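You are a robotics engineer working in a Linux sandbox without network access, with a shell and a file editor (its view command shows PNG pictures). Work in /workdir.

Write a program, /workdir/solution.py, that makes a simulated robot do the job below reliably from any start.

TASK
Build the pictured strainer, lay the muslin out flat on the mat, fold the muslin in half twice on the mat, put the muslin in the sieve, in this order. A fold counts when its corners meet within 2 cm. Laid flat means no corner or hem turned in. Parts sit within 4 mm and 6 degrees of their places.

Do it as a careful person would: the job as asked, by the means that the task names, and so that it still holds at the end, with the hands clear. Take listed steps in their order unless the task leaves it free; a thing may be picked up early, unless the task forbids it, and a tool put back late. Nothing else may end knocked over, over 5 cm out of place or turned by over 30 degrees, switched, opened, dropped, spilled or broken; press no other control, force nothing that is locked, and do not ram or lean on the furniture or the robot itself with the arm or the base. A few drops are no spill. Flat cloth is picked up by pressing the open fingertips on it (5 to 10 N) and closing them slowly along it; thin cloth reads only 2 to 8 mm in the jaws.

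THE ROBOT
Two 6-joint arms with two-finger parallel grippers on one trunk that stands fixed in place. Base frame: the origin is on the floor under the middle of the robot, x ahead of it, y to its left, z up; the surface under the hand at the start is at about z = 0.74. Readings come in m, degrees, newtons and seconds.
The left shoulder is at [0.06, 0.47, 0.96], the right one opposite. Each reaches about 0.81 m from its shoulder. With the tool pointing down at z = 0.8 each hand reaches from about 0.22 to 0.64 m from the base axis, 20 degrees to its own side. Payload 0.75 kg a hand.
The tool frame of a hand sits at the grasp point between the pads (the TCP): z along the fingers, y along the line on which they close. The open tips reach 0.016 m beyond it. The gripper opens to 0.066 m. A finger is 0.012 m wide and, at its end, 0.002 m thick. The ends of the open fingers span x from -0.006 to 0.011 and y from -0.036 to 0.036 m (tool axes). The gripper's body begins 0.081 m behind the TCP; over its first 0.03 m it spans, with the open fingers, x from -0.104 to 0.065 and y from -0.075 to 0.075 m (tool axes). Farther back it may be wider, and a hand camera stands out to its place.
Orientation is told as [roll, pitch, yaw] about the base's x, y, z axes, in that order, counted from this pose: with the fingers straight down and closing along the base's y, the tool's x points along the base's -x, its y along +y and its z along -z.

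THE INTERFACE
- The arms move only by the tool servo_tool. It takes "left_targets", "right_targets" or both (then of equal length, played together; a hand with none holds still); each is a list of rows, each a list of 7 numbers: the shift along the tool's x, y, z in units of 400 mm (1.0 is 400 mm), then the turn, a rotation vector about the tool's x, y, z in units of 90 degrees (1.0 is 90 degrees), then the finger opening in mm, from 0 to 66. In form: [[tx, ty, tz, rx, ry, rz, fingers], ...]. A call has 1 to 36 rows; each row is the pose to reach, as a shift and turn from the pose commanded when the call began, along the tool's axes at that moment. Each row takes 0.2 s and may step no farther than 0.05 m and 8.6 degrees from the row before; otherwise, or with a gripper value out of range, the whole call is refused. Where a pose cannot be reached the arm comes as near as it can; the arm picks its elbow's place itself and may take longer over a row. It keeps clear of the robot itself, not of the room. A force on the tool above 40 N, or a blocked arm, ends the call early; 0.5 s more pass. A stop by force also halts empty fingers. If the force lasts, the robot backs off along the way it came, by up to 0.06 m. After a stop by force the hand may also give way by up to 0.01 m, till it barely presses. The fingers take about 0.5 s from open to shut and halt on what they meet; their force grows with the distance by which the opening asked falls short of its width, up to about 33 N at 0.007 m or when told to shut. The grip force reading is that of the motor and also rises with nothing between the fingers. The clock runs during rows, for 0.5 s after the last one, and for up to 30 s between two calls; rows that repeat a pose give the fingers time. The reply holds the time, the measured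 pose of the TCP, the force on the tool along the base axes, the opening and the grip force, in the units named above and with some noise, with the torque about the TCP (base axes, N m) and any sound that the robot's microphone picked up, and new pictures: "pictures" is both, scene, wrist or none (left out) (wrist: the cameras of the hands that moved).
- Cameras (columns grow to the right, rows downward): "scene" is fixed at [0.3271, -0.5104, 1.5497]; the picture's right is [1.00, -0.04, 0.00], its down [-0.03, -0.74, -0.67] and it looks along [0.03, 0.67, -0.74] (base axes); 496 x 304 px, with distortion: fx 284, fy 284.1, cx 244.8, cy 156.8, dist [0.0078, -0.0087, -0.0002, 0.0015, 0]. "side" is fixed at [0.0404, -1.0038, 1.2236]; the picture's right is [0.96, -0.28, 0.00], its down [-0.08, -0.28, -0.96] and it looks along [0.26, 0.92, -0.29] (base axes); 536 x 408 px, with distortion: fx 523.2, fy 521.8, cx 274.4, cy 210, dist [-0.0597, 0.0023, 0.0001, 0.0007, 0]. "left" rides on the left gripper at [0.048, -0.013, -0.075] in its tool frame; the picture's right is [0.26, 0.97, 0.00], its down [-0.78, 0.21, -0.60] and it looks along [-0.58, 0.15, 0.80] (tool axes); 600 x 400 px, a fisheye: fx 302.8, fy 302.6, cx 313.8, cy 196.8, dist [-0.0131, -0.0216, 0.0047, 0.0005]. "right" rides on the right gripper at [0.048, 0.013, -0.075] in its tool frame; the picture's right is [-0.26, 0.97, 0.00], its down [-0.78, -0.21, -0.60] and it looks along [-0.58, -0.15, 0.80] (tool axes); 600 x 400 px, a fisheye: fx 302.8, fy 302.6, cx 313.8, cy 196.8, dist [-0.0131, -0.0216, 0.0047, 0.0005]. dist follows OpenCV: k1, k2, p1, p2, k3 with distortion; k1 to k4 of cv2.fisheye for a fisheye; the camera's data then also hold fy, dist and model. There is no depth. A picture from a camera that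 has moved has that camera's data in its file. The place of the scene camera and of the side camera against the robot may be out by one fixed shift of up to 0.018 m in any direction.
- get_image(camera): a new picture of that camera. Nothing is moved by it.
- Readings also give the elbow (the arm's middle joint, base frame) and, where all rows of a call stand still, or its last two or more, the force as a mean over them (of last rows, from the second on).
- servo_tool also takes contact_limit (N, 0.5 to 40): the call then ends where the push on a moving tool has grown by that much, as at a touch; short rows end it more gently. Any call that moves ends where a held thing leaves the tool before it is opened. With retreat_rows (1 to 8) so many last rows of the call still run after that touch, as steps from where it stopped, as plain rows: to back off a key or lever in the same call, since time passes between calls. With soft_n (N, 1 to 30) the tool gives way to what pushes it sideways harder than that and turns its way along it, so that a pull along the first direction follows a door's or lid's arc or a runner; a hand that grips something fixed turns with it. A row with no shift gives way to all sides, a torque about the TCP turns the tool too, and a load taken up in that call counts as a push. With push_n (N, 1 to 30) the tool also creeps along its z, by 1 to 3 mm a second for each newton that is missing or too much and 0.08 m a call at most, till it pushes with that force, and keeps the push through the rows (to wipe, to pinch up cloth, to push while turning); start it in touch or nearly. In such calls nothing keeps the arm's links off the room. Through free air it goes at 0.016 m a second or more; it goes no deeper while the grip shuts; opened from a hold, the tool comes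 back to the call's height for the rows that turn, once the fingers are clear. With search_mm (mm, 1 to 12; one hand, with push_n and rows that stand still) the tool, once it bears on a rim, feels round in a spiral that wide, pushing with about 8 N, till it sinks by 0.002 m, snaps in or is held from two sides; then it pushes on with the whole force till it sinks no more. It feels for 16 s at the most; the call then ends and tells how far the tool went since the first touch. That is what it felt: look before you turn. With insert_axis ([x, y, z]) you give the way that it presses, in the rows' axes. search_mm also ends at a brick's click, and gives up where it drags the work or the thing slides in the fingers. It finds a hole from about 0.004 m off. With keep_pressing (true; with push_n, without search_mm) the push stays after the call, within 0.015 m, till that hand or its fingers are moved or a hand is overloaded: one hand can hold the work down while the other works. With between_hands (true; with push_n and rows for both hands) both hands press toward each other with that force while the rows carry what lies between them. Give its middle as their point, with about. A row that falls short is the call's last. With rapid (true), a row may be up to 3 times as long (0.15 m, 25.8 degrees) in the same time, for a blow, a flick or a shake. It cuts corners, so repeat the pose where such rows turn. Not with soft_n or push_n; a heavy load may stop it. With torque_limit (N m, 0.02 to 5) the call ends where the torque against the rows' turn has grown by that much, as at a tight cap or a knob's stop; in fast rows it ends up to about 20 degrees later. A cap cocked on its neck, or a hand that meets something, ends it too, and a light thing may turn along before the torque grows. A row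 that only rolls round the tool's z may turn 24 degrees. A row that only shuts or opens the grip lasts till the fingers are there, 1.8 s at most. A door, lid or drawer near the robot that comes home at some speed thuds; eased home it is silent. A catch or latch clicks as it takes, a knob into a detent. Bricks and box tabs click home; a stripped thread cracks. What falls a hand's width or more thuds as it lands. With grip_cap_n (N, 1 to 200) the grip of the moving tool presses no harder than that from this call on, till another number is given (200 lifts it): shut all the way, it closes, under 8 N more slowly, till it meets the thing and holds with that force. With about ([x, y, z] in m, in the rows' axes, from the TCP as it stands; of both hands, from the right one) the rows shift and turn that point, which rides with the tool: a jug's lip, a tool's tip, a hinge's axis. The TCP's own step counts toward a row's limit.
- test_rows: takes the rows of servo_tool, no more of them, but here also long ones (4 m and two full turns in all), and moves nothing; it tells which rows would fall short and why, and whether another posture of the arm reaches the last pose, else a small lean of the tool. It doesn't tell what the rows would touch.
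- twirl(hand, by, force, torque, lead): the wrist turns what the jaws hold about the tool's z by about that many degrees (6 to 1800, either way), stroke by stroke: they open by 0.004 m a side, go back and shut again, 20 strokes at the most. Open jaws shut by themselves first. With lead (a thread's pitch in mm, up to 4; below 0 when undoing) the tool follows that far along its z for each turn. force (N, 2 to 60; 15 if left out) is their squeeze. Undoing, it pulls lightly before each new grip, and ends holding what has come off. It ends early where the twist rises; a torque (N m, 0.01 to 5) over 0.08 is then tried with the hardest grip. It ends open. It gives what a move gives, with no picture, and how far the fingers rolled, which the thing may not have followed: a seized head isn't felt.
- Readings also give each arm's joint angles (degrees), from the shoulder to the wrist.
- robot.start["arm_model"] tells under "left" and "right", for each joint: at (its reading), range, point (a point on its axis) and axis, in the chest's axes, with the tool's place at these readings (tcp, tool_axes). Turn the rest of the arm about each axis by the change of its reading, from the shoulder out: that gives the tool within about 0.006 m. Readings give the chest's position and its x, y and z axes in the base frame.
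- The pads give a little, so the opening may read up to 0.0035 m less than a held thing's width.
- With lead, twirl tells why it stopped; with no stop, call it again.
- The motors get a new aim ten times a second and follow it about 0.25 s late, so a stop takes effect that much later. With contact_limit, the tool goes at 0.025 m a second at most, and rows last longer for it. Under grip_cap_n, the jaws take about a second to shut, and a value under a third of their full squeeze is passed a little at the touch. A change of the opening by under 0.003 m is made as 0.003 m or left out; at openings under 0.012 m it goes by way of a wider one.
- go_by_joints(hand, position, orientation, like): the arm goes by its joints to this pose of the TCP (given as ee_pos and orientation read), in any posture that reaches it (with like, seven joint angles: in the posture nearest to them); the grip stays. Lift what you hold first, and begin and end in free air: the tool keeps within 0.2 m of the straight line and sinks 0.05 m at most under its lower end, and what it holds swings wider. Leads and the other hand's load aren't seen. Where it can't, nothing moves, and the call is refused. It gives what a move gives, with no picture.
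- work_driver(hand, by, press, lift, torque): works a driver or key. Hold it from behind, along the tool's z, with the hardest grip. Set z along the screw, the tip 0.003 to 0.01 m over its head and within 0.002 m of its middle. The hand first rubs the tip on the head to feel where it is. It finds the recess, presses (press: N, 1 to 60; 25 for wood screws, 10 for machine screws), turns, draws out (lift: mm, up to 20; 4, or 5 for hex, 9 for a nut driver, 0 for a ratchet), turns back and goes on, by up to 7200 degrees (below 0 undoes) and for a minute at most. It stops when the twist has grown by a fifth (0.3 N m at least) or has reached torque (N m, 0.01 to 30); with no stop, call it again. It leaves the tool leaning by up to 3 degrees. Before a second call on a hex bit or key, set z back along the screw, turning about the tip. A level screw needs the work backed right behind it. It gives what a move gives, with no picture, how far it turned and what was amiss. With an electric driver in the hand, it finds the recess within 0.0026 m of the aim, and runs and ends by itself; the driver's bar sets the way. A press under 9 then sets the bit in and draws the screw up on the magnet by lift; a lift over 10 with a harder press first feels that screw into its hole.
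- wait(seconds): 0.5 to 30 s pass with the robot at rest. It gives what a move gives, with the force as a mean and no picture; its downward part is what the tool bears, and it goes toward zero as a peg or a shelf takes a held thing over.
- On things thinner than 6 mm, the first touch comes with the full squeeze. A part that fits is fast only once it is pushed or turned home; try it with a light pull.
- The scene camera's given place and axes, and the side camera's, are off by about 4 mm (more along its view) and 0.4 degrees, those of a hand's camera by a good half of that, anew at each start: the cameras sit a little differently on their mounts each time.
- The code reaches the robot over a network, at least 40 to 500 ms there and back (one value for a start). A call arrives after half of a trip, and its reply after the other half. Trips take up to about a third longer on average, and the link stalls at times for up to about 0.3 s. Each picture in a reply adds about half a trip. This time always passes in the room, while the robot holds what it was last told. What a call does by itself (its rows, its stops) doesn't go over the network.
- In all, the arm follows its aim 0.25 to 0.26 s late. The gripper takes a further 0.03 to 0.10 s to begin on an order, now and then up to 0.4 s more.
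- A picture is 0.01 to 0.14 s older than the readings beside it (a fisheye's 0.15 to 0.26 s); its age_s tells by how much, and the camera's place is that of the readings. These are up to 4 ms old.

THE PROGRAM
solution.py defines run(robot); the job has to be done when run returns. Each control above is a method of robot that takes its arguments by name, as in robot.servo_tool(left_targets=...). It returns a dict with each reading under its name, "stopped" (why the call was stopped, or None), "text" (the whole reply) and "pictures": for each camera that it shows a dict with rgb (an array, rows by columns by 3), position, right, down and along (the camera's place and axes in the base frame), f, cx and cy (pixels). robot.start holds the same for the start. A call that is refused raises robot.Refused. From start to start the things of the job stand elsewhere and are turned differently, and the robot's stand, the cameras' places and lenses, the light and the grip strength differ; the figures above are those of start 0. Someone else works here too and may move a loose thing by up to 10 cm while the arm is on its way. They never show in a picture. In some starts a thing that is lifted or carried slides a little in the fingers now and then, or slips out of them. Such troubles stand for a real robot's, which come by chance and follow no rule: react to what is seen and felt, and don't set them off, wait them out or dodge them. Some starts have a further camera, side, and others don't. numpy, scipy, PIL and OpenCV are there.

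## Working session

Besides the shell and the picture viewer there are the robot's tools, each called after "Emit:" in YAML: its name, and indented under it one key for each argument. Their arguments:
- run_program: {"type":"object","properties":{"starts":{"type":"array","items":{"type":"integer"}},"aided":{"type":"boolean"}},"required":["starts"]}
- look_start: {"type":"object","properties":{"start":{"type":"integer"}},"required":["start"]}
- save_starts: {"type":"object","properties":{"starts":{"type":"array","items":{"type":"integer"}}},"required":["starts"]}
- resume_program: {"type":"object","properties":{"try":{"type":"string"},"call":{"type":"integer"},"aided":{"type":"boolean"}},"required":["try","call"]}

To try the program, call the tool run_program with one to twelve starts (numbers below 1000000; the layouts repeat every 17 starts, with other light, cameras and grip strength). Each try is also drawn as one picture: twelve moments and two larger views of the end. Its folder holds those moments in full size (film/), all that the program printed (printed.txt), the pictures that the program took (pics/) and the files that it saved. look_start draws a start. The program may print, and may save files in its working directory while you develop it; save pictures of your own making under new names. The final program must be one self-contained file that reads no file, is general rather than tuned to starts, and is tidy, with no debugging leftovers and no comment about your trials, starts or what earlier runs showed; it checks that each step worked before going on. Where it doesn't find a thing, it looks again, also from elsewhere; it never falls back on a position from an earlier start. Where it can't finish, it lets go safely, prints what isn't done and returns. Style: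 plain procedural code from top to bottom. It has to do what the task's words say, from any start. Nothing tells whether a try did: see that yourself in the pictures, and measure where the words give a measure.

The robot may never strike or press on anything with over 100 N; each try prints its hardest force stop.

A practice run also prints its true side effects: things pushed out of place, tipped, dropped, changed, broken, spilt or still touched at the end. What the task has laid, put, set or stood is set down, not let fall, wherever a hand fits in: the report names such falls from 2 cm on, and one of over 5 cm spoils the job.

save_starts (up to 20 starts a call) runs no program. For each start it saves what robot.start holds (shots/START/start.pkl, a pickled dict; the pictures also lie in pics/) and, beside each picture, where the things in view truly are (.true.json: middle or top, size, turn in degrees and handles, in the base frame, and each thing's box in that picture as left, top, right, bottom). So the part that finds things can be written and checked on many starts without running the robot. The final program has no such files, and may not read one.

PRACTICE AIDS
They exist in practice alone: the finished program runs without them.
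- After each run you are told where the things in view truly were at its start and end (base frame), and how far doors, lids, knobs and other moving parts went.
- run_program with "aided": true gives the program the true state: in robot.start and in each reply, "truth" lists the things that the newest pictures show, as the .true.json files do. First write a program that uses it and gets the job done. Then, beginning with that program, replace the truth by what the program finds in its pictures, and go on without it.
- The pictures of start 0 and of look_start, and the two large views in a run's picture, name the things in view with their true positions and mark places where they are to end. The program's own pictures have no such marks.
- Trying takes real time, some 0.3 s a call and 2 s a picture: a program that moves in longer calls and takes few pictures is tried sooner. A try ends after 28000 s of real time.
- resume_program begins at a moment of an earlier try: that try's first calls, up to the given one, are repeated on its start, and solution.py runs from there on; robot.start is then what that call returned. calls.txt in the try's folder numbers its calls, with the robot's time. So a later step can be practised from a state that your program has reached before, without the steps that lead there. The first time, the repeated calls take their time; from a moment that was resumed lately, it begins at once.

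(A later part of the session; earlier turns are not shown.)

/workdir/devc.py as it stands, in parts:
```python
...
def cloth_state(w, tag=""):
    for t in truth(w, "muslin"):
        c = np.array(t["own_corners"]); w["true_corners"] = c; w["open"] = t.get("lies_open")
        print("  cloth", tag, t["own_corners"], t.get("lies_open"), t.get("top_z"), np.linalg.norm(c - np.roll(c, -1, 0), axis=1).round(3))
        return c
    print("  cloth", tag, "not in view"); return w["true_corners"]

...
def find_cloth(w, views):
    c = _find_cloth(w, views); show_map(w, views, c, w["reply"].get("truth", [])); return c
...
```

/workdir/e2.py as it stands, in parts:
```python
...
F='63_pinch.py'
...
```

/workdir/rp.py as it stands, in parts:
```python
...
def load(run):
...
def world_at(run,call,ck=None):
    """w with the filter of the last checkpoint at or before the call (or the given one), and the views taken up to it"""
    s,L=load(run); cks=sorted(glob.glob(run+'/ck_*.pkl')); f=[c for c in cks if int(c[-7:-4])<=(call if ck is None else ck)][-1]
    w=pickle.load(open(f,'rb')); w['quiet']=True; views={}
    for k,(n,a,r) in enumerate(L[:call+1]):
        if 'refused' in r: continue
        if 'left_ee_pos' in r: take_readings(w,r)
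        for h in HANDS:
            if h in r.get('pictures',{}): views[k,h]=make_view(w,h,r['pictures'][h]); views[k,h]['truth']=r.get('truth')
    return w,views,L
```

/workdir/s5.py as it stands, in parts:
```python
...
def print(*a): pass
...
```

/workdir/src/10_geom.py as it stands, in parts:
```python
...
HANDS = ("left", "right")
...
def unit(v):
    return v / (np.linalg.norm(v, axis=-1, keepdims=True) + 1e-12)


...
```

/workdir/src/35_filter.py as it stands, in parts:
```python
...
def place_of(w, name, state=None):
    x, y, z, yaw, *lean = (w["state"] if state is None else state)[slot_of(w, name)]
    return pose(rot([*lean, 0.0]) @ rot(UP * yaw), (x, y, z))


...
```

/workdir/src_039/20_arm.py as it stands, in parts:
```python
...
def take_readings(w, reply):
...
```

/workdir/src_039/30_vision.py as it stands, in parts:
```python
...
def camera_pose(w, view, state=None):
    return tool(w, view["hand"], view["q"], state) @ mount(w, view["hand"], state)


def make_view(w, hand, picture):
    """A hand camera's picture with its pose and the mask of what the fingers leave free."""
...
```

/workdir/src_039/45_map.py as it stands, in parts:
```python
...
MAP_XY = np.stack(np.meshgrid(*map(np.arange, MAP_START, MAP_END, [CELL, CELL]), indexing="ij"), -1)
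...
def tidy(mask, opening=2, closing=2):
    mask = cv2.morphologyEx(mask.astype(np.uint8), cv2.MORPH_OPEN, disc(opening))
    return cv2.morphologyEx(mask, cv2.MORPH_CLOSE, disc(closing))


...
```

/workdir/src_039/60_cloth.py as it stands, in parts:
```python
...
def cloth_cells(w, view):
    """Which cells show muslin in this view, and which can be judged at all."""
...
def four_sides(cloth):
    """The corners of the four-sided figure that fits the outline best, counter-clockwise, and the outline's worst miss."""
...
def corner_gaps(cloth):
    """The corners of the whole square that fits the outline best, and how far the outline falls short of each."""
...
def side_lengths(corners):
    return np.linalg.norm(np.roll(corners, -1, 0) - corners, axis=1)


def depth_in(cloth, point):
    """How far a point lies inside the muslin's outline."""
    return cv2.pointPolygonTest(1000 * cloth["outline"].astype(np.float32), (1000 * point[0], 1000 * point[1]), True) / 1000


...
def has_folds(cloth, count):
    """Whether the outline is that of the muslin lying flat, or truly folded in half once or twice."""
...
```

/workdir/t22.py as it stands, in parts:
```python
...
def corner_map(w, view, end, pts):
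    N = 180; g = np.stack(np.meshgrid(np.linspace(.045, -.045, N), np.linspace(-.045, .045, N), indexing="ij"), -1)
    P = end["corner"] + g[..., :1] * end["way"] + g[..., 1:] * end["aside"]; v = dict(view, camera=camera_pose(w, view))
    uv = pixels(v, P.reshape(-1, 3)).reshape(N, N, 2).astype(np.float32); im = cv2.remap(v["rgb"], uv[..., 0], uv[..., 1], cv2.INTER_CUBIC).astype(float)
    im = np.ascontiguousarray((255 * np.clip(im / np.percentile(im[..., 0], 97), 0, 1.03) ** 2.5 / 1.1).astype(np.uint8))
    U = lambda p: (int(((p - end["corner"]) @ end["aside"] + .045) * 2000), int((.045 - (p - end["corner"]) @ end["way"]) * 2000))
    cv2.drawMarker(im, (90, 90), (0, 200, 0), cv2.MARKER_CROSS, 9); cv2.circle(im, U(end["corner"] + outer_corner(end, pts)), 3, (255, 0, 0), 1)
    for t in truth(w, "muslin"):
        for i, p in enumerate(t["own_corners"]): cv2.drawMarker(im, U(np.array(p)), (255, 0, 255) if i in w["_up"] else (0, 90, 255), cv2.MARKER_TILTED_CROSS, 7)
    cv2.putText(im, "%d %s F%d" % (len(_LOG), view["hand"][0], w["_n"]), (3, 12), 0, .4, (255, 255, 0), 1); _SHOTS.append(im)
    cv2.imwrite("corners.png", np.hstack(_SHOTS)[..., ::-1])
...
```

View /workdir/v/m.png

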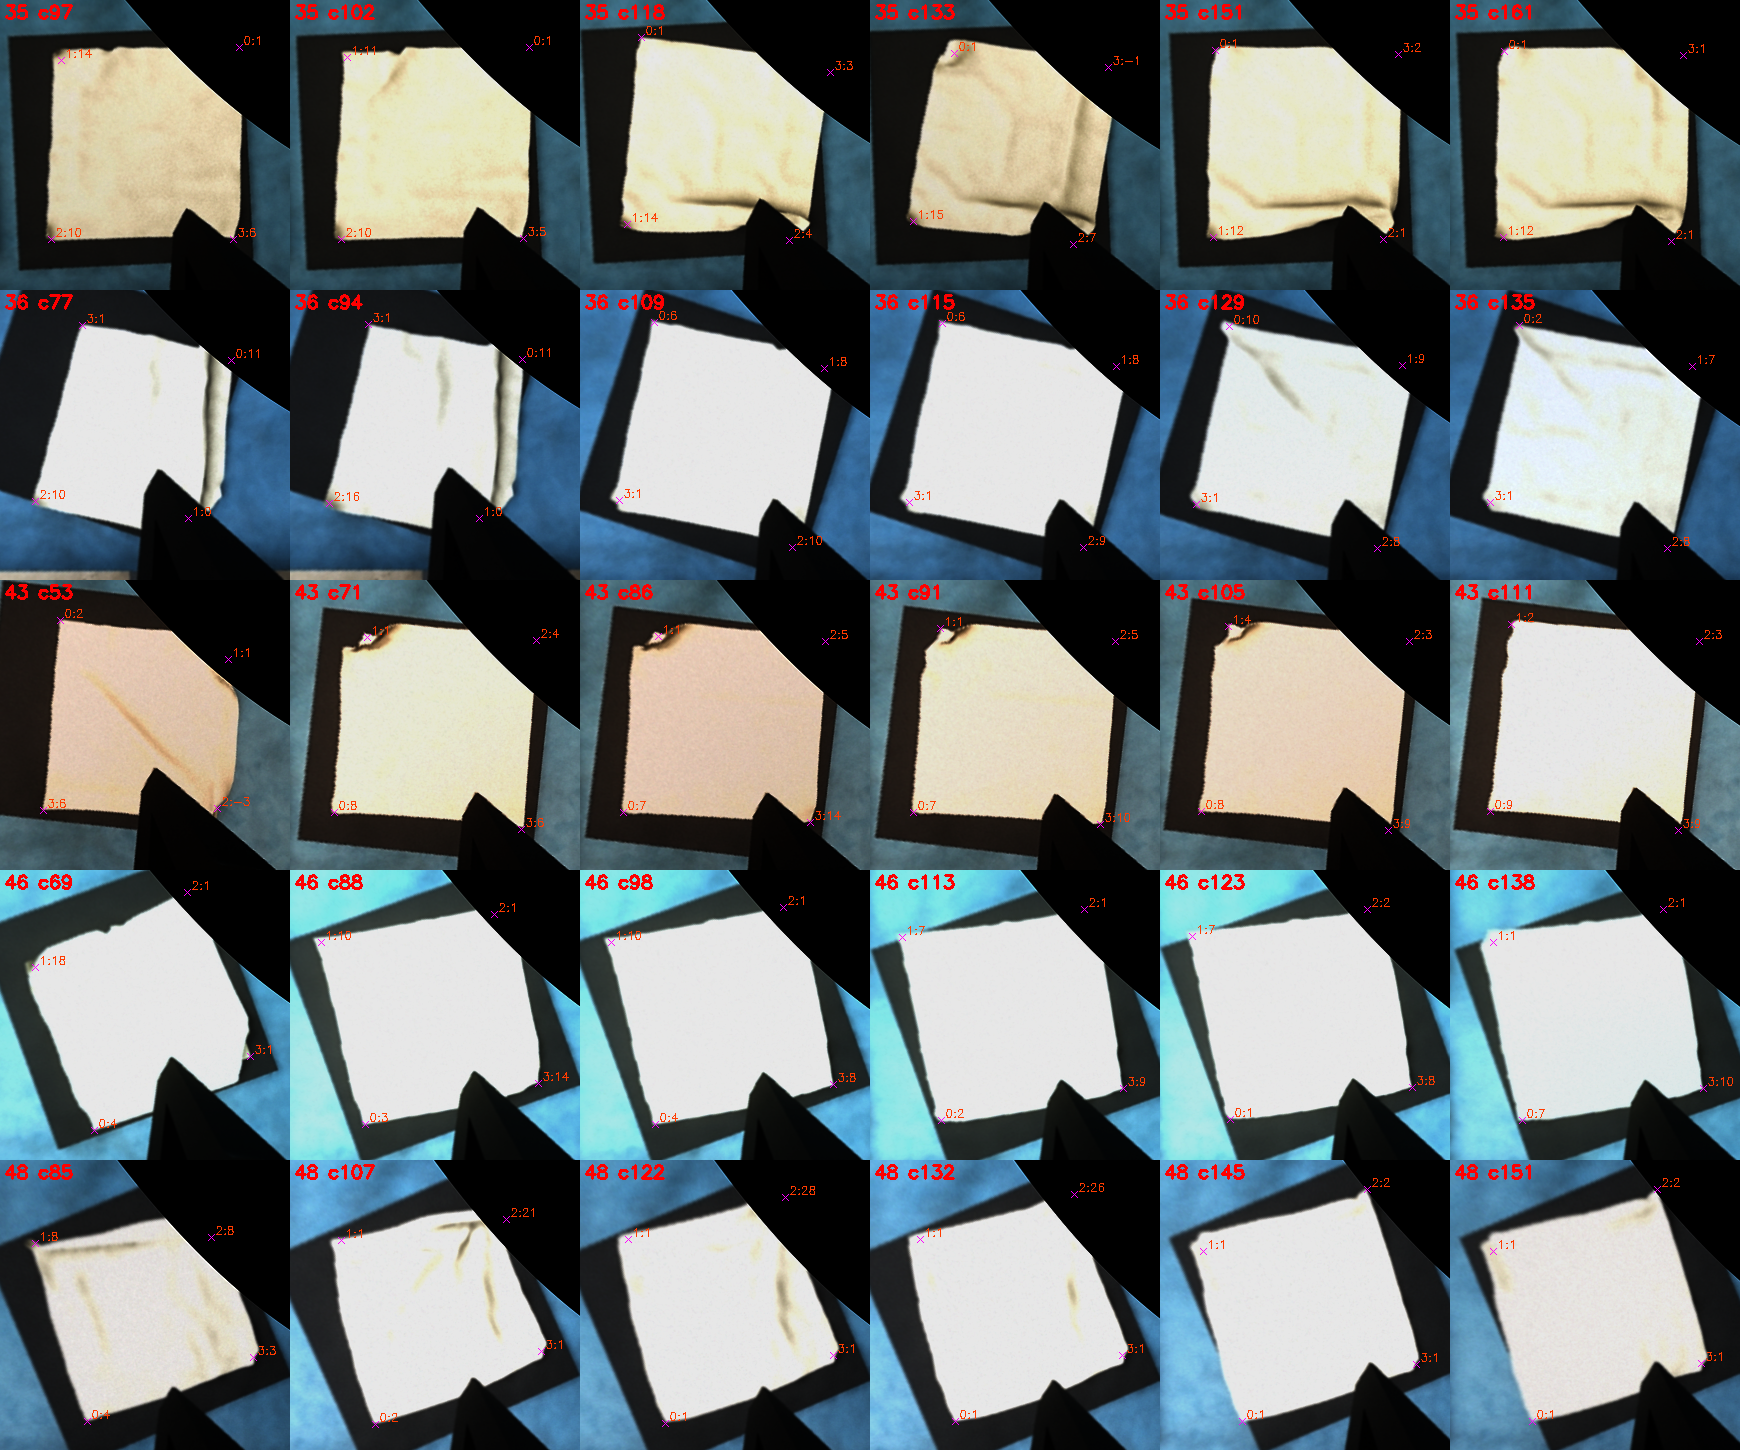

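```bash
cd /workdir && grep -h "smoothed (" runs/040_start{36,46,34,42}/log.txt | sed 's/array//g' | cut -c1-170 | head -24; grep -E "^\[ ?(8[89]|9[0-9]) " runs/040_start46/log.txt | grep -E "cloth|strokes|seen" | cut -c1-200; cat rp.py | head -40
```

```text
[113 304.9] smoothed ('left', ([ 0.6244, -1.6697,  0.1717]), ([ 0.2, -2.8,  2. ])) ('right', ([-3.4793, -0.6575, -6.7059]), ([-2.2, -1.8, -0.7]))
[133 371.1] smoothed ('left', ([-0.006 , -1.0559,  0.2818]), ([ 1.1, -2.5,  0.7])) ('right', ([-3.8399,  2.0994, -4.3932]), ([-0.1,  2.2,  0.2]))
[163 452.2] smoothed ('right', ([ 0.963 , -1.3907, -1.1318]), ([-0.6, -1.4,  1.4])) ('left', ([-6.0733, -4.0629, -1.1099]), ([-1.7,  0.4,  6.7]))
[242 665.1] smoothed ('left', ([-2.0327, -1.5433,  0.6244]), ([-1.8,  0.3,  1.9]))
[247 676.8] smoothed ('left', ([-3.4794, -0.4638,  0.5116]), ([-1.5,  1.4,  1.4]))
[ 91 277.0] smoothed ('left', ([ 0.9648,  0.1131, -0.1305]), ([1.3, 0.1, 0.2])) ('right', ([ 0.9775,  2.5703, -0.3968]), ([3.2, 3.5, 4.9]))
[ 96 292.4] smoothed ('right', ([-6.306 ,  4.9312,  0.0426]), ([-1.5,  0.9,  2.8]))
[116 347.4] smoothed ('left', ([ 1.5726, -0.9035, -0.7006]), ([ 1.4, -1.1,  3.6])) ('right', ([-0.1394,  1.5607, -0.2556]), ([1.2, 1.2, 1. ]))
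[121 362.6] smoothed ('right', ([-7.1512,  5.9007, -0.2416]), ([0.6, 3.9, 3.5]))
[141 418.7] smoothed ('left', ([ 1.5698, -0.659 , -0.5903]), ([ 2.3, -1.6,  3.5])) ('right', ([-0.2843,  1.368 , -1.7743]), ([2.7, 2.7, 2. ]))
[146 433.7] smoothed ('right', ([-7.1571,  5.3122, -0.1153]), ([-2.9,  1.1,  3.5]))
[209 623.9] smoothed ('left', ([-2.0863, -1.6334,  0.0472]), ([-1.4, -0.1,  1.5]))
[213 633.7] smoothed ('left', ([-1.4991, -1.6724, -0.301 ]), ([ 0.1, -0.3,  0.6]))
[150 434.4] smoothed ('left', ([-2.6393, -3.1624,  0.2741]), ([-4.2,  2.6,  2.7]))
[154 444.3] smoothed ('left', ([-2.4364, -3.2011, -0.2732]), ([ 0.9, -2.6,  6.1]))
[ 89 284.1] smoothed ('left', ([ 1.7102, -1.0188, -0.1369]), ([1. , 1. , 3.4]))
[ 94 299.4] smoothed ('right', ([2.0767, 1.6469, 0.1924]), ([3.5, 3.6, 2.7]))
[159 508.3] smoothed ('left', ([-2.548 , -3.0303, -0.3017]), ([-1.2, -0.7,  1.9]))
[163 518.9] smoothed ('left', ([-2.6887, -1.8539, -1.1773]), ([-2.3,  1.2,  1.8]))
[ 88 263.2] seen 1.03 0.0109 [0.2369 0.2414 0.2528 0.2466] gaps [ 6. 15.  8.  0.] 0
[ 88 263.2]   cloth seen [[0.298, 0.145, 0.747], [0.53, 0.201, 0.754], [0.566, -0.02, 0.745], [0.351, -0.076, 0.758]] 0.96 0.758 [0.239 0.224 0.223 0.228]
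[ 88 263.2] checkpoint seen
[ 88 263.2] strokes [('left', array([0.32, 0.13]), np.float64(0.2)), ('right', array([ 0.36, -0.06]), np.float64(0.2)), ('right', array([ 0.55, -0.03]), np.float64(0.8))]
[ 92 278.9]   cloth smoothed [[0.298, 0.145, 0.748], [0.53, 0.201, 0.754], [0.566, -0.02, 0.745], [0.349, -0.083, 0.752]] 0.96 0.756 [0.239 0.224 0.226 0.234]
[ 97 294.3]   cloth smoothed [[0.298, 0.145, 0.748], [0.53, 0.201, 0.754], [0.575, -0.019, 0.745], [0.349, -0.083, 0.752]] 0.95 0.755 [0.239 0.225 0.235 0.234]
[ 98 298.6] seen 1.02 0.0083 [0.2365 0.2406 0.2486 0.2456] gaps [5. 7. 9. 0.] 0
[ 98 298.6]   cloth seen [[0.298, 0.145, 0.748], [0.53, 0.201, 0.754], [0.575, -0.019, 0.745], [0.349, -0.083, 0.752]] 0.95 0.755 [0.239 0.225 0.235 0.234]
[ 98 298.6] checkpoint seen
"""load the library and logged runs offline"""
import glob, pickle, os, sys
exec(''.join(open(f).read() for f in sorted(glob.glob('/workdir/src/[1-8]*.py'))))
np.set_printoptions(precision=4,suppress=True,linewidth=190)
def load(run):
    if not os.path.isdir(run): run=glob.glob(f'/workdir/runs/{run}*')[0]
    s,L=pickle.load(open(run+'/log.pkl','rb'))
    files={c:sorted(glob.glob(f'{run}/pics/*_{c}.png')) for c in('left','right','scene','side')}
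    need={c:sum(c in r.get('pictures',{}) for r in [s]+[l[2] for l in L]) for c in files}
    files={c:f[len(f)-need[c]:] for c,f in files.items()}
    for r in [s]+[l[2] for l in L]:
        for c,p in r.get('pictures',{}).items():
            p['file']=files[c].pop(0);p['rgb']=cv2.imread(p['file'])[...,::-1].copy()
    return s,L
class Replay:
    class Refused(Exception): pass
    class End(BaseException): pass
    def __init__(s,run,upto=None): s.start,s.L=load(run);s.k=0;s.upto=upto or len(s.L)
    def __getattr__(s,name):
        def call(**k):
            if s.k>=s.upto: raise s.End('end')
            n,kk,r=s.L[s.k]
            if n!=name: raise s.End(f'diverged at {s.k}: {name} vs {n}')
            s.k+=1
            if 'refused' in r: raise s.Refused(r['refused'])
            return r
        return call
def mmdeg(v): return np.r_[v[:3]*1e3,np.degrees(v[3:])].round(2)
def save(name,img,scale=1):
    if scale!=1: img=cv2.resize(img,None,fx=scale,fy=scale,interpolation=cv2.INTER_CUBIC if scale>1 else cv2.INTER_AREA)
    cv2.imwrite(name,img[...,::-1] if img.ndim==3 else img)
def grid(ims,cols):
    h=max(i.shape[0] for i in ims);w=max(i.shape[1] for i in ims)
    M=np.zeros((h*((len(ims)+cols-1)//cols),w*cols,3),np.uint8)
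    for k,i in enumerate(ims): M[k//cols*h:k//cols*h+i.shape[0],k%cols*w:k%cols*w+i.shape[1]]=i if i.ndim==3 else i[...,None]
    return M
def draw(view,T,E,im=None,col=(255,0,0),sc=1):
    im=cv2.resize(view['rgb'],None,fx=sc,fy=sc,interpolation=cv2.INTER_CUBIC) if im is None else im
    for u in project(view,apply(T,E[:,:3])): cv2.circle(im,tuple(int(round((v+.5)*sc-.5)) for v in u),1 if sc>1.5 else 0,col,-1)
    return im
```

```bash
cd /workdir && cat > g1.py <<'EOF'
"""near-flat looks: per corner measured gaps against the truth"""
import sys
from rp import *
out=[]
for d in sorted(glob.glob('runs/03[6-9]_start*')+glob.glob('runs/04*_start*')):
    cks=sorted(glob.glob(d+'/ck_*.pkl'))
    if not cks: continue
    txt=open(d+'/log.txt').read()
    import re
    near={int(m.group(1)) for m in re.finditer(r'\[ *(\d+) +[\d.]+\] seen (0\.9[5-9]|1\.)',txt)}
    if not near: continue
    try: s,L=load(d)
    except Exception as e: print(d,e);continue
    for f in cks:
        c=int(f[-7:-4])
        if c not in near: continue
        w=pickle.load(open(f,'rb'));V=[];j=c-1
        while j>=0 and L[j][2].get('pictures') and len(V)<6:
            r=L[j][2];take_readings(w,r);V=[make_view(w,h,r['pictures'][h]) for h in HANDS if h in r['pictures']]+V;j-=1
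        try: cloth=find_cloth(w,V)
        except Exception as e: print(d,c,repr(e));continue
        t=[t for t in L[c-1][2]['truth'] if t['name']=='muslin']
        if cloth is None or not t: continue
        votes=[cloth_cells(w,v) for v in V]
        out.append(dict(run=d[5:],c=c,cloth=cloth,true=np.array(t[0]['own_corners']),open=t[0]['lies_open'],top=t[0].get('top_z'),votes=[(np.packbits(a),np.packbits(b)) for a,b in votes],eyes=[camera_pose(w,v)[:3,3] for v in V],mat=place_of(w,'mat')))
pickle.dump(out,open('/tmp/nearflat.pkl','wb'));print(len(out))
EOF
time python3 g1.py 2>&1 | tail
```

```text
75
real	0m19.533s
user	0m19.613s
sys	0m0.918s
```

```bash
cd /workdir && cat > g2.py <<'EOF'
from rp import *
D=pickle.load(open('/tmp/nearflat.pkl','rb'))
sh=MAP_XY.shape[:2]
rows=[]
for d in D:
    c=d['cloth'];Q,miss=four_sides(c);ideal,gaps=corner_gaps(c);T=d['true']
    M=[(np.unpackbits(a)[:sh[0]*sh[1]].reshape(sh)>0)&(np.unpackbits(b)[:sh[0]*sh[1]].reshape(sh)>0) for a,b in d['votes']]
    U=tidy(np.any(M,0),1,1)>0;P=MAP_XY[U]
    s=''
    sides=side_lengths(Q)
    for k in range(4):
        i=np.argmin(np.linalg.norm(T[:,:2]-Q[k],axis=1));inw=unit(Q.mean(0)-Q[k])
        g=max(-depth_in(c,Q[k]),0);near=P[np.linalg.norm(P-Q[k],axis=1)<.04];gu=np.linalg.norm(near-Q[k],axis=1).min() if len(near) else .04
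        e=(T[i,:2]-Q[k])@inw;z=T[i,2]-.744
        s+=' | %2.0f %2.0f %2.0f e%3.0f z%2.0f'%(gaps[k]*1e3,g*1e3,gu*1e3,e*1e3,z*1e3)
    L=np.linalg.norm(T[:,:2]-np.roll(T[:,:2],1,0),axis=1)
    rows.append((d['open'],'%-12s %3d sh%3.0f op%3.0f min%3.0f tmin%3.0f miss%3.0f'%(d['run'].replace('_start',':'),d['c'],c['share']*100,d['open']*100,sides.min()*1e3,L.min()*1e3,miss*1e3)+s+' '+str(int(has_folds(c,0)))))
for r in sorted(rows,key=lambda r:-r[0]): print(r[1])
EOF
python3 g2.py
```

```text
039:23        35 sh104 op100 min242 tmin225 miss 11 |  1  3  1 e  1 z12 |  0  2  2 e  3 z 1 | 12 14 14 e 28 z13 |  0  0  0 e -2 z 5 0
040:34        99 sh105 op100 min244 tmin238 miss  6 |  0  2  1 e  3 z12 |  0  0  0 e -2 z 4 |  3  8  8 e  8 z 1 |  4  7  7 e  7 z 1 1
040:47        40 sh105 op100 min240 tmin235 miss  6 |  0  1  1 e -1 z 1 |  3  8  8 e 18 z 0 |  0  0  0 e  0 z 4 |  2  4  3 e  3 z 1 1
039:17        60 sh105 op 99 min244 tmin239 miss  3 |  0  0  1 e  0 z 6 |  2  4  1 e  1 z10 |  0  2  2 e  4 z 3 |  0  4  4 e  5 z 1 1
039:18        35 sh104 op 99 min244 tmin233 miss  5 |  0  1  0 e -3 z 5 |  4  5  1 e  3 z11 |  1  4  3 e  4 z 1 |  6  7  7 e 19 z15 1
039:21        84 sh106 op 99 min242 tmin237 miss  4 |  4  5  4 e  3 z 1 |  0  6  6 e 14 z 1 |  0  0  0 e  4 z 7 |  0  1  1 e  1 z 7 1
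039:22       101 sh106 op 99 min244 tmin234 miss  4 |  0  1  1 e -2 z 4 |  1  4  1 e  2 z10 |  0  3  3 e  5 z 3 |  2  4  3 e 10 z-3 1
039:24       107 sh104 op 99 min239 tmin232 miss 10 |  3  9  9 e 15 z-3 |  2  4  3 e  3 z 3 |  6  6  5 e  4 z 1 |  3  6  1 e  4 z11 1
039:28       103 sh105 op 99 min243 tmin235 miss  5 |  0  1  1 e -0 z 6 |  6  7  5 e 10 z 1 |  1  7  5 e  8 z 1 |  3  5  5 e  9 z 1 1
040:39        56 sh105 op 99 min243 tmin235 miss  6 |  1  4  3 e  2 z 1 |  7  8  4 e 13 z 1 |  0  1  0 e  6 z 6 |  0  0  1 e -0 z 1 1
040:40        95 sh105 op 99 min244 tmin233 miss  4 |  0  1  1 e -1 z 2 |  0  5  5 e  4 z 1 |  4  6  6 e 14 z 1 |  0  0  0 e -0 z 5 1
040:43       111 sh105 op 99 min242 tmin239 miss  5 |  0  0  1 e  1 z 9 |  1  7  6 e  9 z 3 |  3  3  3 e  6 z 2 |  0  3  0 e -1 z 9 1
040:46       164 sh105 op 99 min245 tmin233 miss  6 |  1  4  4 e  4 z 4 |  0  4  1 e  3 z 8 |  3  4  4 e  4 z 1 |  2  5  5 e  8 z 1 1
039:19        85 sh104 op 98 min241 tmin236 miss  5 |  6  5  4 e  2 z 1 |  1  4  4 e  8 z 1 |  0  1  0 e  0 z 1 |  0  5  1 e  5 z13 1
039:22       145 sh104 op 98 min240 tmin234 miss  6 |  3  6  6 e 11 z 1 |  0  4  2 e  3 z 4 |  3  3  2 e  3 z 1 |  0  0  0 e  3 z 6 1
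039:23        41 sh103 op 98 min242 tmin226 miss  9 |  2  7  2 e  5 z13 |  3  1  1 e -0 z 1 |  6 13 13 e 30 z13 |  3  1  0 e -2 z 5 1
039:24       148 sh102 op 98 min239 tmin215 miss  8 |  0  1  1 e -0 z 9 | 12 12  8 e 15 z 0 |  1  1  1 e 11 z13 |  7  6  6 e 11 z-3 0
039:26       124 sh104 op 98 min236 tmin230 miss  8 |  0  0  1 e  0 z 4 |  6 11 11 e 16 z 1 |  0  5  5 e  6 z 1 | 10 11  5 e  8 z15 0
039:27        79 sh104 op 98 min239 tmin221 miss 10 |  1  2  2 e  2 z 7 |  0  2  2 e  6 z 1 |  0  0  1 e  3 z 5 | 12 12 11 e 25 z 1 0
040:36       115 sh104 op 98 min243 tmin228 miss  9 |  0  2  2 e  3 z 9 | 10 13 13 e 19 z 8 |  0  3  1 e  7 z 6 |  6  9  6 e 13 z 1 0
040:36       165 sh104 op 98 min242 tmin230 miss  6 |  7  8  8 e 13 z 1 |  0  0  1 e  5 z 8 |  5  4  3 e 14 z12 |  1  4  0 e  3 z11 1
040:43       105 sh104 op 98 min240 tmin231 miss 13 |  0  0  1 e  0 z 9 |  1  8  7 e 10 z 3 | 13 14 13 e 13 z 4 |  0  0  1 e -3 z 8 0
040:46       113 sh104 op 98 min239 tmin234 miss  7 |  9  8  6 e  7 z 2 |  7  7  5 e  4 z 9 |  6  9  9 e  9 z 1 |  0  0  0 e  6 z 7 0
039:19        79 sh103 op 97 min240 tmin225 miss 10 |  5  8  7 e  7 z 1 |  1  4  4 e 14 z 1 |  0  0  1 e -0 z 1 | 16 14 12 e 14 z18 0
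039:24        69 sh103 op 97 min240 tmin196 miss 23 |  0  5  3 e  5 z 8 | 34 30 26 e 51 z 4 |  3  9  8 e  8 z-3 |  2  4  3 e  5 z 1 0
039:24        83 sh103 op 97 min238 tmin222 miss 12 |  5 11  6 e 14 z 1 |  8  3  0 e -1 z 9 |  7 16 16 e 26 z 0 |  5  6  5 e  4 z-3 0
039:24       134 sh103 op 97 min239 tmin225 miss 10 |  0  1  0 e -2 z 1 | 14 12  7 e 15 z10 |  6  8  8 e 14 z-3 |  0  0  1 e 12 z14 0
039:26        96 sh102 op 97 min241 tmin218 miss 12 |  9 11 11 e 21 z 0 |  6  9  9 e  7 z 1 | 16 17 17 e 26 z15 |  3  4  1 e  3 z 7 0
039:26       111 sh101 op 97 min240 tmin214 miss 12 | 16 17 17 e 36 z 3 |  6  8  8 e  4 z-3 | 18 17 15 e 23 z14 |  2  3  3 e  4 z 7 0
039:26       130 sh103 op 97 min242 tmin229 miss  5 |  4  2  1 e  3 z 6 |  3  8  7 e 17 z 1 |  6  4  4 e  2 z 1 |  0  1  1 e  1 z11 1
039:27        85 sh103 op 97 min241 tmin209 miss 17 |  3  4  3 e  5 z 7 |  0  0  1 e  4 z 3 |  0  0  1 e  2 z 8 | 18 21 21 e 45 z 1 0
040:35        97 sh102 op 97 min240 tmin227 miss  6 |  1  7  3 e  5 z10 |  8  7  2 e  3 z 6 |  3  7  6 e  6 z 1 | 10  6  6 e 17 z14 0
040:36       109 sh103 op 97 min242 tmin225 miss  9 |  0  1  2 e  3 z10 | 12 13 13 e 21 z 8 |  1  2  1 e  6 z 6 |  7 10  6 e 13 z 1 0
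040:36       129 sh102 op 97 min238 tmin227 miss 14 |  0  2  0 e  2 z 8 | 11 13 12 e 20 z 9 |  0  0  1 e  0 z10 |  6  6  4 e  7 z 1 0
040:36       135 sh103 op 97 min241 tmin227 miss 12 |  0  1  1 e  2 z 8 | 15 16 16 e 21 z 7 |  2  1  1 e  0 z 2 |  9 10  7 e 13 z 1 0
040:36       159 sh104 op 97 min243 tmin227 miss 10 |  9 10 10 e 14 z 1 |  0  0  0 e  3 z 8 | 12 14 13 e 25 z15 |  0  3  1 e  2 z11 0
040:42        85 sh103 op 97 min235 tmin216 miss  6 |  5  6  6 e 10 z 1 |  9  4  0 e  9 z 1 |  1  9  8 e 18 z 7 |  2  3  2 e  2 z 1 0
040:42        96 sh103 op 97 min235 tmin213 miss  7 |  7  8  8 e 13 z 1 |  7  2  0 e  9 z 1 |  2  9  9 e 16 z 7 |  2  4  3 e  3 z 1 0
040:46       138 sh103 op 97 min237 tmin221 miss  9 | 10  8  6 e  6 z 7 |  7  7  4 e  5 z10 |  6  9  9 e 10 z 1 |  0 10 10 e 21 z 1 0
039:28        89 sh103 op 96 min237 tmin187 miss 14 |  0  3  3 e  0 z 5 |  3  6  3 e  5 z 1 | 21 18 17 e 48 z 1 |  2  4  4 e 11 z 1 0
040:35       102 sh101 op 96 min238 tmin231 miss  7 |  3  8  2 e  6 z10 | 11  7  1 e  2 z 5 |  3  9  8 e  7 z 1 |  5  0  0 e  6 z11 0
040:43        71 sh102 op 96 min232 tmin215 miss 20 |  2  0  1 e -4 z 6 |  1 12 11 e 17 z 4 | 25 21 21 e 26 z 1 |  2  3  0 e -1 z 8 0
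040:43        86 sh102 op 96 min234 tmin213 miss 22 |  6  6  3 e  6 z14 |  3 10  9 e 13 z 5 | 25 22 22 e 29 z 1 |  1  3  0 e  0 z 7 0
040:43        91 sh102 op 96 min238 tmin224 miss 12 |  4  4  2 e  2 z10 |  2  9  8 e 12 z 5 | 19 15 15 e 13 z 1 |  1  6  2 e  2 z 7 0
040:46        88 sh103 op 96 min237 tmin222 miss 11 |  6  4  3 e  4 z 3 | 15 15  8 e 12 z14 |  8 11 10 e 25 z 1 |  0  0  1 e  7 z10 0
040:48       145 sh102 op 96 min230 tmin222 miss 10 |  4  9  8 e  8 z 1 | 12 11  7 e 11 z 1 |  0  0  1 e -4 z 2 |  3 10  9 e 29 z 1 0
039:22        81 sh102 op 95 min228 tmin221 miss 12 |  3  0  1 e  1 z 1 |  5  4  2 e  1 z 4 |  0  0  1 e  2 z13 |  0  9  9 e 15 z 3 0
039:22        87 sh102 op 95 min226 tmin224 miss 16 |  3  0  0 e  1 z 1 |  4  2  0 e -1 z 3 |  0  0  1 e -0 z13 |  0  8  8 e 15 z 3 0
039:24       101 sh101 op 95 min229 tmin216 miss  6 | 15  4  2 e  8 z 1 |  4  3  2 e  6 z 6 |  5  4  4 e  7 z 1 |  1  7  2 e  4 z11 0
039:28        71 sh100 op 95 min226 tmin216 miss  6 | 17  8  6 e 12 z 1 |  8  4  4 e  2 z-1 |  2  3  2 e  4 z 2 |  0  4  3 e  1 z 4 0
040:42       109 sh103 op 95 min236 tmin234 miss 15 |  7  6  6 e  9 z 1 |  3  2  1 e  2 z 1 |  0  0  0 e  2 z12 |  0  0  1 e -4 z 2 1
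040:46        98 sh102 op 95 min237 tmin225 miss  8 |  5  3  3 e  2 z 4 |  7  7  4 e  4 z 8 |  9 11 10 e 16 z 1 |  0  0  1 e  6 z10 0
040:46       123 sh102 op 95 min234 tmin226 miss  7 | 10  7  5 e  6 z 1 |  8 10  5 e  6 z 8 | 13 10  9 e  8 z 2 |  0  1  1 e  9 z 7 0
040:46       148 sh102 op 95 min236 tmin213 miss  7 |  9  6  5 e  6 z 1 |  6 10  6 e  7 z 9 | 15 10 10 e  8 z 3 |  0 10 11 e 24 z 1 0
040:48       151 sh101 op 95 min229 tmin222 miss 10 |  5 10  9 e  8 z 1 | 15 12  9 e 15 z 1 |  0  0  0 e -4 z 2 |  4  9  9 e 28 z 1 0
040:50       166 sh101 op 95 min228 tmin192 miss 19 |  1 10  6 e  8 z 8 | 34 25 24 e 57 z10 |  6  9  8 e  5 z 1 |  2  2  0 e -0 z10 0
040:50       180 sh101 op 95 min230 tmin192 miss 19 |  2 11  7 e  8 z 8 | 35 25 25 e 56 z10 |  4  9  8 e  8 z 1 |  2  2  1 e  0 z11 0
039:17        47 sh 99 op 94 min220 tmin176 miss  8 |  0  7  6 e  6 z 1 |  9  5  4 e  2 z 3 |  7  1  1 e  3 z 5 | 22  9  8 e 46 z 4 0
039:25       135 sh 99 op 94 min232 tmin222 miss  8 |  7  7  7 e  7 z 1 | 12  1  1 e  2 z 1 |  5 11 11 e 24 z 1 |  0  0  1 e -2 z 7 0
040:48       169 sh101 op 94 min230 tmin207 miss  9 | 16 11 10 e 32 z 3 |  0  5  4 e  2 z 2 | 10  7  7 e 15 z 1 |  2  0  1 e  5 z 6 0
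039:19        55 sh 99 op 93 min222 tmin201 miss  8 |  1 12 12 e 22 z 1 |  9  3  3 e  3 z 1 |  8  7  6 e  9 z 1 | 16  0  0 e 15 z 1 0
039:25       150 sh 99 op 93 min233 tmin226 miss  7 |  2  4  3 e  2 z 1 | 13  5  2 e  6 z 0 |  2  7  7 e 16 z-3 |  5  0  1 e -3 z 6 0
040:35       151 sh 97 op 93 min215 tmin217 miss 25 | 13  8  3 e -5 z 1 | 15  9  8 e  8 z 2 | 12  8  7 e  9 z 1 |  0  9  7 e  8 z12 0
039:21        51 sh 98 op 92 min230 tmin186 miss 11 |  8  6  4 e  4 z 2 | 21 15 14 e 37 z 1 |  5  5  4 e 12 z 1 | 13 14 10 e 12 z14 0
039:24        55 sh 98 op 92 min207 tmin170 miss 20 | 40 17 17 e 67 z 2 | 10  2  1 e -1 z 1 | 25 26 26 e 54 z 2 |  0 16 15 e 17 z 1 0
040:35       118 sh 97 op 92 min209 tmin208 miss 16 | 14  0  1 e  1 z 4 | 15  7  7 e  8 z 3 |  1  2  2 e  3 z 1 |  7 15 11 e 13 z14 0
040:35       161 sh 97 op 92 min213 tmin215 miss 26 |  2  9  5 e  7 z12 | 15  5  2 e -5 z 1 | 18 11 11 e 11 z 1 |  9  6  6 e 10 z 1 0
040:46        69 sh 97 op 92 min234 tmin216 miss 20 | 11  7  6 e  7 z 4 | 26 25 21 e 22 z 1 | 10  9  9 e  7 z 1 | 18 16  7 e 19 z18 0
040:48       122 sh 98 op 91 min221 tmin207 miss 24 |  6 14 13 e 12 z 1 | 16 11  7 e 15 z 1 |  0  0  0 e  1 z28 | 13  4  3 e 17 z 1 0
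040:48       132 sh 98 op 91 min223 tmin205 miss 21 |  6 13 12 e 12 z 1 | 17 10  5 e 14 z 1 |  0  0  0 e  1 z26 | 12  2  2 e 18 z 1 0
039:26        81 sh 95 op 90 min224 tmin175 miss 17 | 14  9  7 e  2 z 1 | 25 16 16 e 37 z 1 | 30 24 20 e 27 z 2 |  4  5  4 e  3 z 1 0
039:27       156 sh 97 op 90 min214 tmin187 miss 10 |  5  0  1 e  1 z10 |  2  0  1 e  1 z 7 |  6 13 13 e 16 z 1 | 24 10  9 e 28 z 1 0
040:43        53 sh 97 op 90 min233 tmin190 miss 21 | 16 17 16 e 29 z-3 | 26 20 20 e 34 z 1 |  6  2  1 e  0 z 2 |  2  0  1 e -5 z 6 0
039:22        60 sh 96 op 89 min225 tmin219 miss 19 | 17  8  6 e  4 z-3 |  7  1  0 e -1 z 1 |  0  0  0 e -8 z 9 |  7  7  6 e 11 z10 0
039:25       117 sh 95 op 89 min202 tmin167 miss 17 | 35 17 17 e 37 z 1 | 13  0  1 e  8 z 0 |  3  6  6 e  6 z 1 |  5  9  9 e 18 z10 0
```

```bash
cd /workdir && cat > g3.py <<'EOF'
"""fold-1 drags: how the corners moved (way, along strip toward the left end)"""
import sys,re,glob,ast,numpy as np
for d in sorted(glob.glob(f'runs/{sys.argv[1]}_start*')):
    L=open(d+'/log.txt').read().split('\n');side=None;prev=None;pend=[];on=False
    for i,l in enumerate(L):
        t=l.split('] ',1)[-1]
        if t.startswith('SIDE'): side=int(t.split()[1]);on=True;way=-side*np.array([np.cos(-.7),np.sin(-.7),0]);al=np.array([np.sin(.7),np.cos(.7),0]);F=np.array([way,al,[0,0,1]]);idx=None
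        if t.startswith('VAR2') or t.startswith('FOLD1'): on=False
        m=re.search(r'cloth \S+ (\[\[.*\]\])',t)
        if m: c=np.array(ast.literal_eval(m.group(1)))
        if not on: continue
        if t.startswith('F1 '):
            low=np.array(ast.literal_eval(re.search(r'lower (\[\[.*\]\])',t).group(1)));li=[int(np.argmin(np.linalg.norm(c[:,:2]-p,axis=1))) for p in low];ui=sorted(set(range(4))-set(li),key=lambda k:-c[k]@al);idx=[ui[0],li[0],ui[1],li[1]]
            if pend:
                mv=(c-prev)[idx]@F.T*1e3;h=pend[-1][0];o=[0,1,2,3] if h=='left' else [2,3,0,1]
                print(d[-2:],' '.join('%s %4.0f%4.0f'%(h[0],*(F[:2]@v)) for h,v in pend),'| U%4.0f%4.0f%4.0f | L%4.0f%4.0f%4.0f | other U%4.0f%4.0f%4.0f | L%4.0f%4.0f%4.0f'%tuple(mv[o].ravel()));pend=[]
            prev=c
        if t.startswith('dragged'): pend.append((t.split()[1],np.array([float(x) for x in re.search(r'\[(.*?)\]',t).group(1).split()])))
        if t.startswith('lower'):
            e=[np.array([float(x) for x in s.split(',')]) for s in re.findall(r'array\(\[(.*?)\]\)',t)];e.sort(key=lambda p:-p@al)
            print(d[-2:],'raw U-L',((prev[idx[0]]-prev[idx[1]])@F.T*1e3).round(),((prev[idx[2]]-prev[idx[3]])@F.T*1e3).round(),'L true-est',((prev[idx[1]]-e[0])@F.T*1e3).round(),((prev[idx[3]]-e[1])@F.T*1e3).round())
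EOF
python3 g3.py 040
```

```text
34 raw U-L [ -4. -11.  14.] [-15. -13.  -6.] L true-est [-6.  2.  3.] [-2.  0. 18.]
34 r   36  -0 | U  35  11  -5 | L   7  -6 -15 | other U   9   4   0 | L   1   1  -1
34 l   36  -0 | U  27  -5  -6 | L   0   0   0 | other U  -0  -6  -2 | L   0   0   0
34 r  -16   9 | U -15  -1   2 | L   0   0  -2 | other U  -4  -5   0 | L   0   0   0
34 l  -30   5 | U -28   8   7 | L   0   0   0 | other U   1   2   0 | L   0   0   1
36 raw U-L [-24.  14.   8.] [-31.  17.   1.] L true-est [-7.  2.  1.] [-1. -3.  1.]
36 r   36  -0 | U  34   6  -1 | L  -1  -1   0 | other U   4   7   2 | L   1   0   0
36 l   36  -0 | U  37  -6   1 | L   0   0   0 | other U   4  -5   0 | L   0   0   0
36 r  -14 -14 | U -15 -13   1 | L   0   0   0 | other U  -0 -11  -1 | L  -4  -6   0
36 l  -14 -17 | U -22 -17  11 | L  -0   1   0 | other U  -2   3   0 | L   0   0   0
39 raw U-L [-10.   5.  -7.] [-26.   5.   1.] L true-est [-10.   8.  20.] [-0.  3.  1.]
39 r   36  -0 | U  30   5  -1 | L   0   0   0 | other U  15   6  -2 | L   6   8 -10
39 l   36  -0 | U  38  -6 -10 | L  -1   2  -5 | other U   0   0   0 | L   0   0   0
39 r  -14  -4 | U  -7 -11   0 | L   0   0   0 | other U  -2  -7   0 | L   1  -1   2
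39 l  -32 -13 | U -28  -4   5 | L  -2  -5   8 | other U   0   0   0 | L   0   0   0
40 raw U-L [  6. -13.   5.] [-24.  -6.  -8.] L true-est [-14.   6.   1.] [-0. -1.  9.]
40 l   36   0 | U  31 -10  -3 | L   0   0   0 | other U   0   0   0 | L   1  -1  -2
40 r   36   0 | U  39   5   0 | L   1  -0  -5 | other U   1   6   0 | L   0   0   0
40 l  -30  10 | U -34  21   3 | L  -1   1   0 | other U  -3  11   0 | L   0   0   1
40 r  -23   6 | U -21  -0   1 | L  -1   0   3 | other U   1  -1   1 | L   0   0   0
42 raw U-L [8. 1. 1.] [-35. -11.   5.] L true-est [-12.  -1.   4.] [0. 3. 9.]
42 l   36   0 | U  31  -7  -4 | L   3   4   4 | other U  19   1   3 | L  -0  -1  -2
42 r   36   0 | U  35   6  -5 | L   1  -1  -4 | other U   3   6   0 | L   2   3  -1
42 l  -28  -0 | U -25   6   3 | L   2   3  -1 | other U -10   7   2 | L  -1   2   5
42 r  -18   8 | U  -8   1  -1 | L   1   1   1 | other U   0   0   0 | L   0   0   0
43 raw U-L [-30.   7.   0.] [-33.   3.   4.] L true-est [-2.  2. 14.] [-3. -4.  7.]
43 r   36  -0 | U  36   4   1 | L   1   0  -6 | other U  14   5  -1 | L   3   3  -5
43 l   36  -0 | U  34  -5  -5 | L   1   2  -7 | other U   0  -3   0 | L  -1  -1   0
43 r   16  -0 | U  20   2  -2 | L   0   0   0 | other U  -1   1   0 | L   0   0   0
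43 l  -15 -11 | U -14   0   4 | L   0   0   1 | other U  -2   3   0 | L   0   0   0
43 r  -18  -7 | U -19  -9   3 | L   0   0   0 | other U   4  -5  -1 | L  -1  -1   3
46 raw U-L [-21.   6.  -2.] [-25.   0.   4.] L true-est [-0.  3. 11.] [-2.  1.  7.]
46 r   36  -0 | U  35   9   3 | L  -1   1   0 | other U   9   8   2 | L   0   0  -1
46 l   36  -0 | U  35  -7  -6 | L   6   7  -6 | other U   1  -6  -3 | L   1  -1   0
46 r  -58  11 l  -21 -11 | U -21  -7   3 | L  -2  -4   4 | other U -42   6   3 | L -39  14   5
47 raw U-L [ 7. -1.  5.] [1. 3. 0.] L true-est [-7.  1.  2.] [-2. -4.  1.]
47 l   36   0 | U   6  -3  -1 | L   0   0   0 | other U   0   0   0 | L   0   0   0
47 r   36   0 | U  23  12   0 | L   0   0   0 | other U   6  10   0 | L   1  -1  -1
47 l  -11  -8 | U  -7   1   1 | L   0   0   0 | other U   0   0   0 | L   0   0   0
47 r  -29  -5 | U -22  -9   0 | L   0   0   0 | other U   2  -6  -1 | L   0   0   0
50 raw U-L [ 4. -7. 13.] [-10. -20.   8.] L true-est [-10.   6.   1.] [-1.  6.  1.]
50 r   36  -0 | U  30   0   1 | L   0   0  -1 | other U   9   0  -1 | L   0   0   0
50 l   36  -0 | U  36 -11  -4 | L   0   0   0 | other U   0  -6  -6 | L   0   0   0
50 r  -20  18 | U -25   4   6 | L   2  -1   0 | other U  -1  -0   1 | L   0   0   0
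50 l  -44  10 | U -46  15   3 | L  -1   1   0 | other U  10   6   5 | L   0   0   1
```

```bash
cd /workdir && cat > g4.py <<'EOF'
"""when did the mat move"""
import sys,glob,pickle,numpy as np,re
for d in sorted(glob.glob(f'runs/{sys.argv[1]}_start*')):
    s,L=pickle.load(open(d+'/log.pkl','rb'));T=open(d+'/log.txt').read().split('\n');last=None
    for i,(n,k,r) in enumerate(L):
        m=[t for t in r.get('truth',[]) if t['name']=='mat' and 'centre' in t and t['centre'][2]<.743]
        if not m: continue
        c=np.array(m[0]['centre'][:2])
        if last is not None and np.linalg.norm(c-last)>.0045:
            ctx=[l.split('] ',1)[1][:70] for l in T if re.match(r'\[ *(%d|%d) '%(i+1,i),l) and 'cloth' not in l]
            print(d[-2:],i+1,((c-last)*1e3).round(),'|'.join(ctx)[:190])
        last=c
EOF
python3 g4.py 040; grep -E "SIDE|F0|F1 |lower|overhang|dragged|F2|FOLD|VAR2|SIEVE|FLAT|LATE|turn |carry|zone" runs/040_start47/log.txt | grep -v "cloth " | grep -vE "F[12] +(seen|pinched|dragged.*xx)" | cut -c1-135 | sed 's/| lower.*//'
```

```text
35 127 [-4. -4.] pressed left (-0.0094, 0.034600000000000006, 0.0346, 0.0025) [ 0.639  |shut left 0.0 [ 0.9719  1.8797 -0.1127] [ 1.7 -2.   0.9]
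37 85 [20. 23.] pressed right (-0.0094, 0.034600000000000006, 0.0346, 0.0025) [0.4523 |shut right 0.0 [-3.223  -2.342  -0.9391] [-0.4 -0.7  0.8]
40 31 [ 1. -7.] pressed left (-0.0094, 0.034600000000000006, 0.0346, 0.0025) [1.3501 0|shut left 0.0 [3.7798 8.4391 0.895 ] [-1.4  5.3  9.4]
40 67 [ 9. -5.] pressed left (-0.0094, 0.034600000000000006, 0.0346, 0.0025) [0.0419 0|shut left 0.0012 [-7.059   0.0117  0.1122] [-1.8  0.4  7.7]
46 225 [  5. -76.] down ('left', np.float64(5.5), np.float64(10.3))|dragged left [ 10. -83.   0.] [2.1 5.6 0.2]
48 79 [ 17. -14.] pressed left (-0.0094, 0.034600000000000006, 0.0346, 0.0025) [-1.069  |shut left 0.0 [-5.0449  1.9109  0.2096] [-2.1  2.6  5.5]
48 116 [ 8. -2.] pressed right (-0.0094, 0.034600000000000006, 0.0346, 0.0025) [-0.0043|shut right 0.0 [-7.4779  0.8812  0.8642] [-2.6  0.6  3.1]
[ 40 116.1] FLAT
[ 40 116.1] SIDE -1
[ 40 116.1] F0 upper z [4. 0.] lower z [1. 1.] hems 0.238 0.239
[ 54 169.2] lower 0.2412 [(array([0.531 , 0.0846, 0.744 ]), np.float64(0.6)), (array([ 0.3802, -0.1036,  0.744 ]), np.float64(1.8))]
[ 58 179.9] dragged left [ 28. -23.   0.] [ 0.8 -0.7  2.6]
[ 59 181.8] F1 dragged     13  -3  6 lz  2 |    1  -3  1 lz  1 
[ 63 193.9] dragged right [ 28. -23.   0.] [-0.4  0.2 -0.4]
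[ 64 195.7] F1 dragged     18   8  6 lz  1 |   24 -15  1 lz  1 
[ 65 198.7] overhang {'left': array([11.4,  7.3]), 'right': array([28.6, -3.9])}
[ 69 208.8] dragged left [-14.   1.   0.] [-3.1  2.6 -7.3]
[ 70 210.6] F1 dragged     11   8  7 lz  1 |   24 -15  1 lz  1 
[ 74 222.4] dragged right [-25.  15.   0.] [ 0.2 -0.8  0.2]
[ 75 224.2] F1 dragged     14   2  6 lz  1 |    2  -6  1 lz  1 
[ 75 224.2] FOLD1 True
[ 76 228.7] FOLD1 True
[ 76 228.7] VAR2 0.032 (-0.008, 0.024, 0.024, 0.0033) 0.0 0.0
[ 76 228.7] turn left (-0.008, 0.024, 0.024, 0.0033) 0.0 0.0 [0.6 0.8 0. ]
[ 76 228.7] F2 before    L2   0  -7  1 | U2   2  14  6 | U1-240   6  1 | L1-245   4  1 | spread 247 planar 247
[ 83 248.4] F2 lifted    L2   1  -7  2 | U2  -5  17  6 | U1-178   0 55 | L1-245   1  1 | spread 245 planar 245
[ 84 248.4] zone 322 322
[ 89 261.0] turn left (-0.0104, 0.0376, 0.0376, 0.0033) 0.0 0.0 [0.6 0.8 0. ]
[ 89 261.0] F2 before    L2   1  -7  2 | U2  -5  17  6 | U1-231   4  2 | L1-246   2  1 | spread 246 planar 246
[ 96 280.7] F2 lifted    L2   2  -8  3 | U2  -6  18  6 | U1-177  -0 59 | L1-196 -19 55 | spread 204 planar 197
[ 97 280.7] zone 322 115
[102 294.0] turn left (-0.012799999999999999, 0.0512, 0.0512, 0.0033) 0.0 0.0 [0.6 0.8 0. ]
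[102 294.0] F2 before    L2   2  -8  3 | U2  -6  19  6 | U1-225   4  1 | L1-237 -14  1 | spread 237 planar 237
[109 313.7] F2 lifted    L2   1  -7  3 | U2 -13  22  6 | U1-161  -6 42 | L1-159 -13 31 | spread 166 planar 162
[110 313.7] zone 322 0
[111 317.7] F2 down      L2   0  -8  3 | U2 -12  23  6 | U1 -73  -4 23 | L1 -71 -12 11 | spread 76 planar 73
[114 323.3] F2 released  L2   1  -7  2 | U2 -13  22  6 | U1 -33   5 24 | L1 -57 -12 31 | spread 65 planar 58
[118 333.2] F2 smoothed  L2   1  -7  1 | U2 -12  22  3 | U1  17   4 14 | L1  -8  -0 18 | spread 36 planar 34
[122 342.5] F2 smoothed  L2   1  -7  1 | U2 -12  22  2 | U1  18   5 13 | L1  10   1  9 | spread 36 planar 34
[123 344.5] overhang {'left': array([28.3,  6.4])}
[126 351.6] dragged left [-19. -13.   0.] [ 0.   1.1 -0.4]
[127 353.4] F2 dragged   L2   1  -7  1 | U2 -14  21  3 | U1  14   4 12 | L1 -11  -0 10 | spread 33 planar 32
[127 353.4] FOLD2 True
[128 358.0] FOLD2 False
[182 516.2] LATE
```

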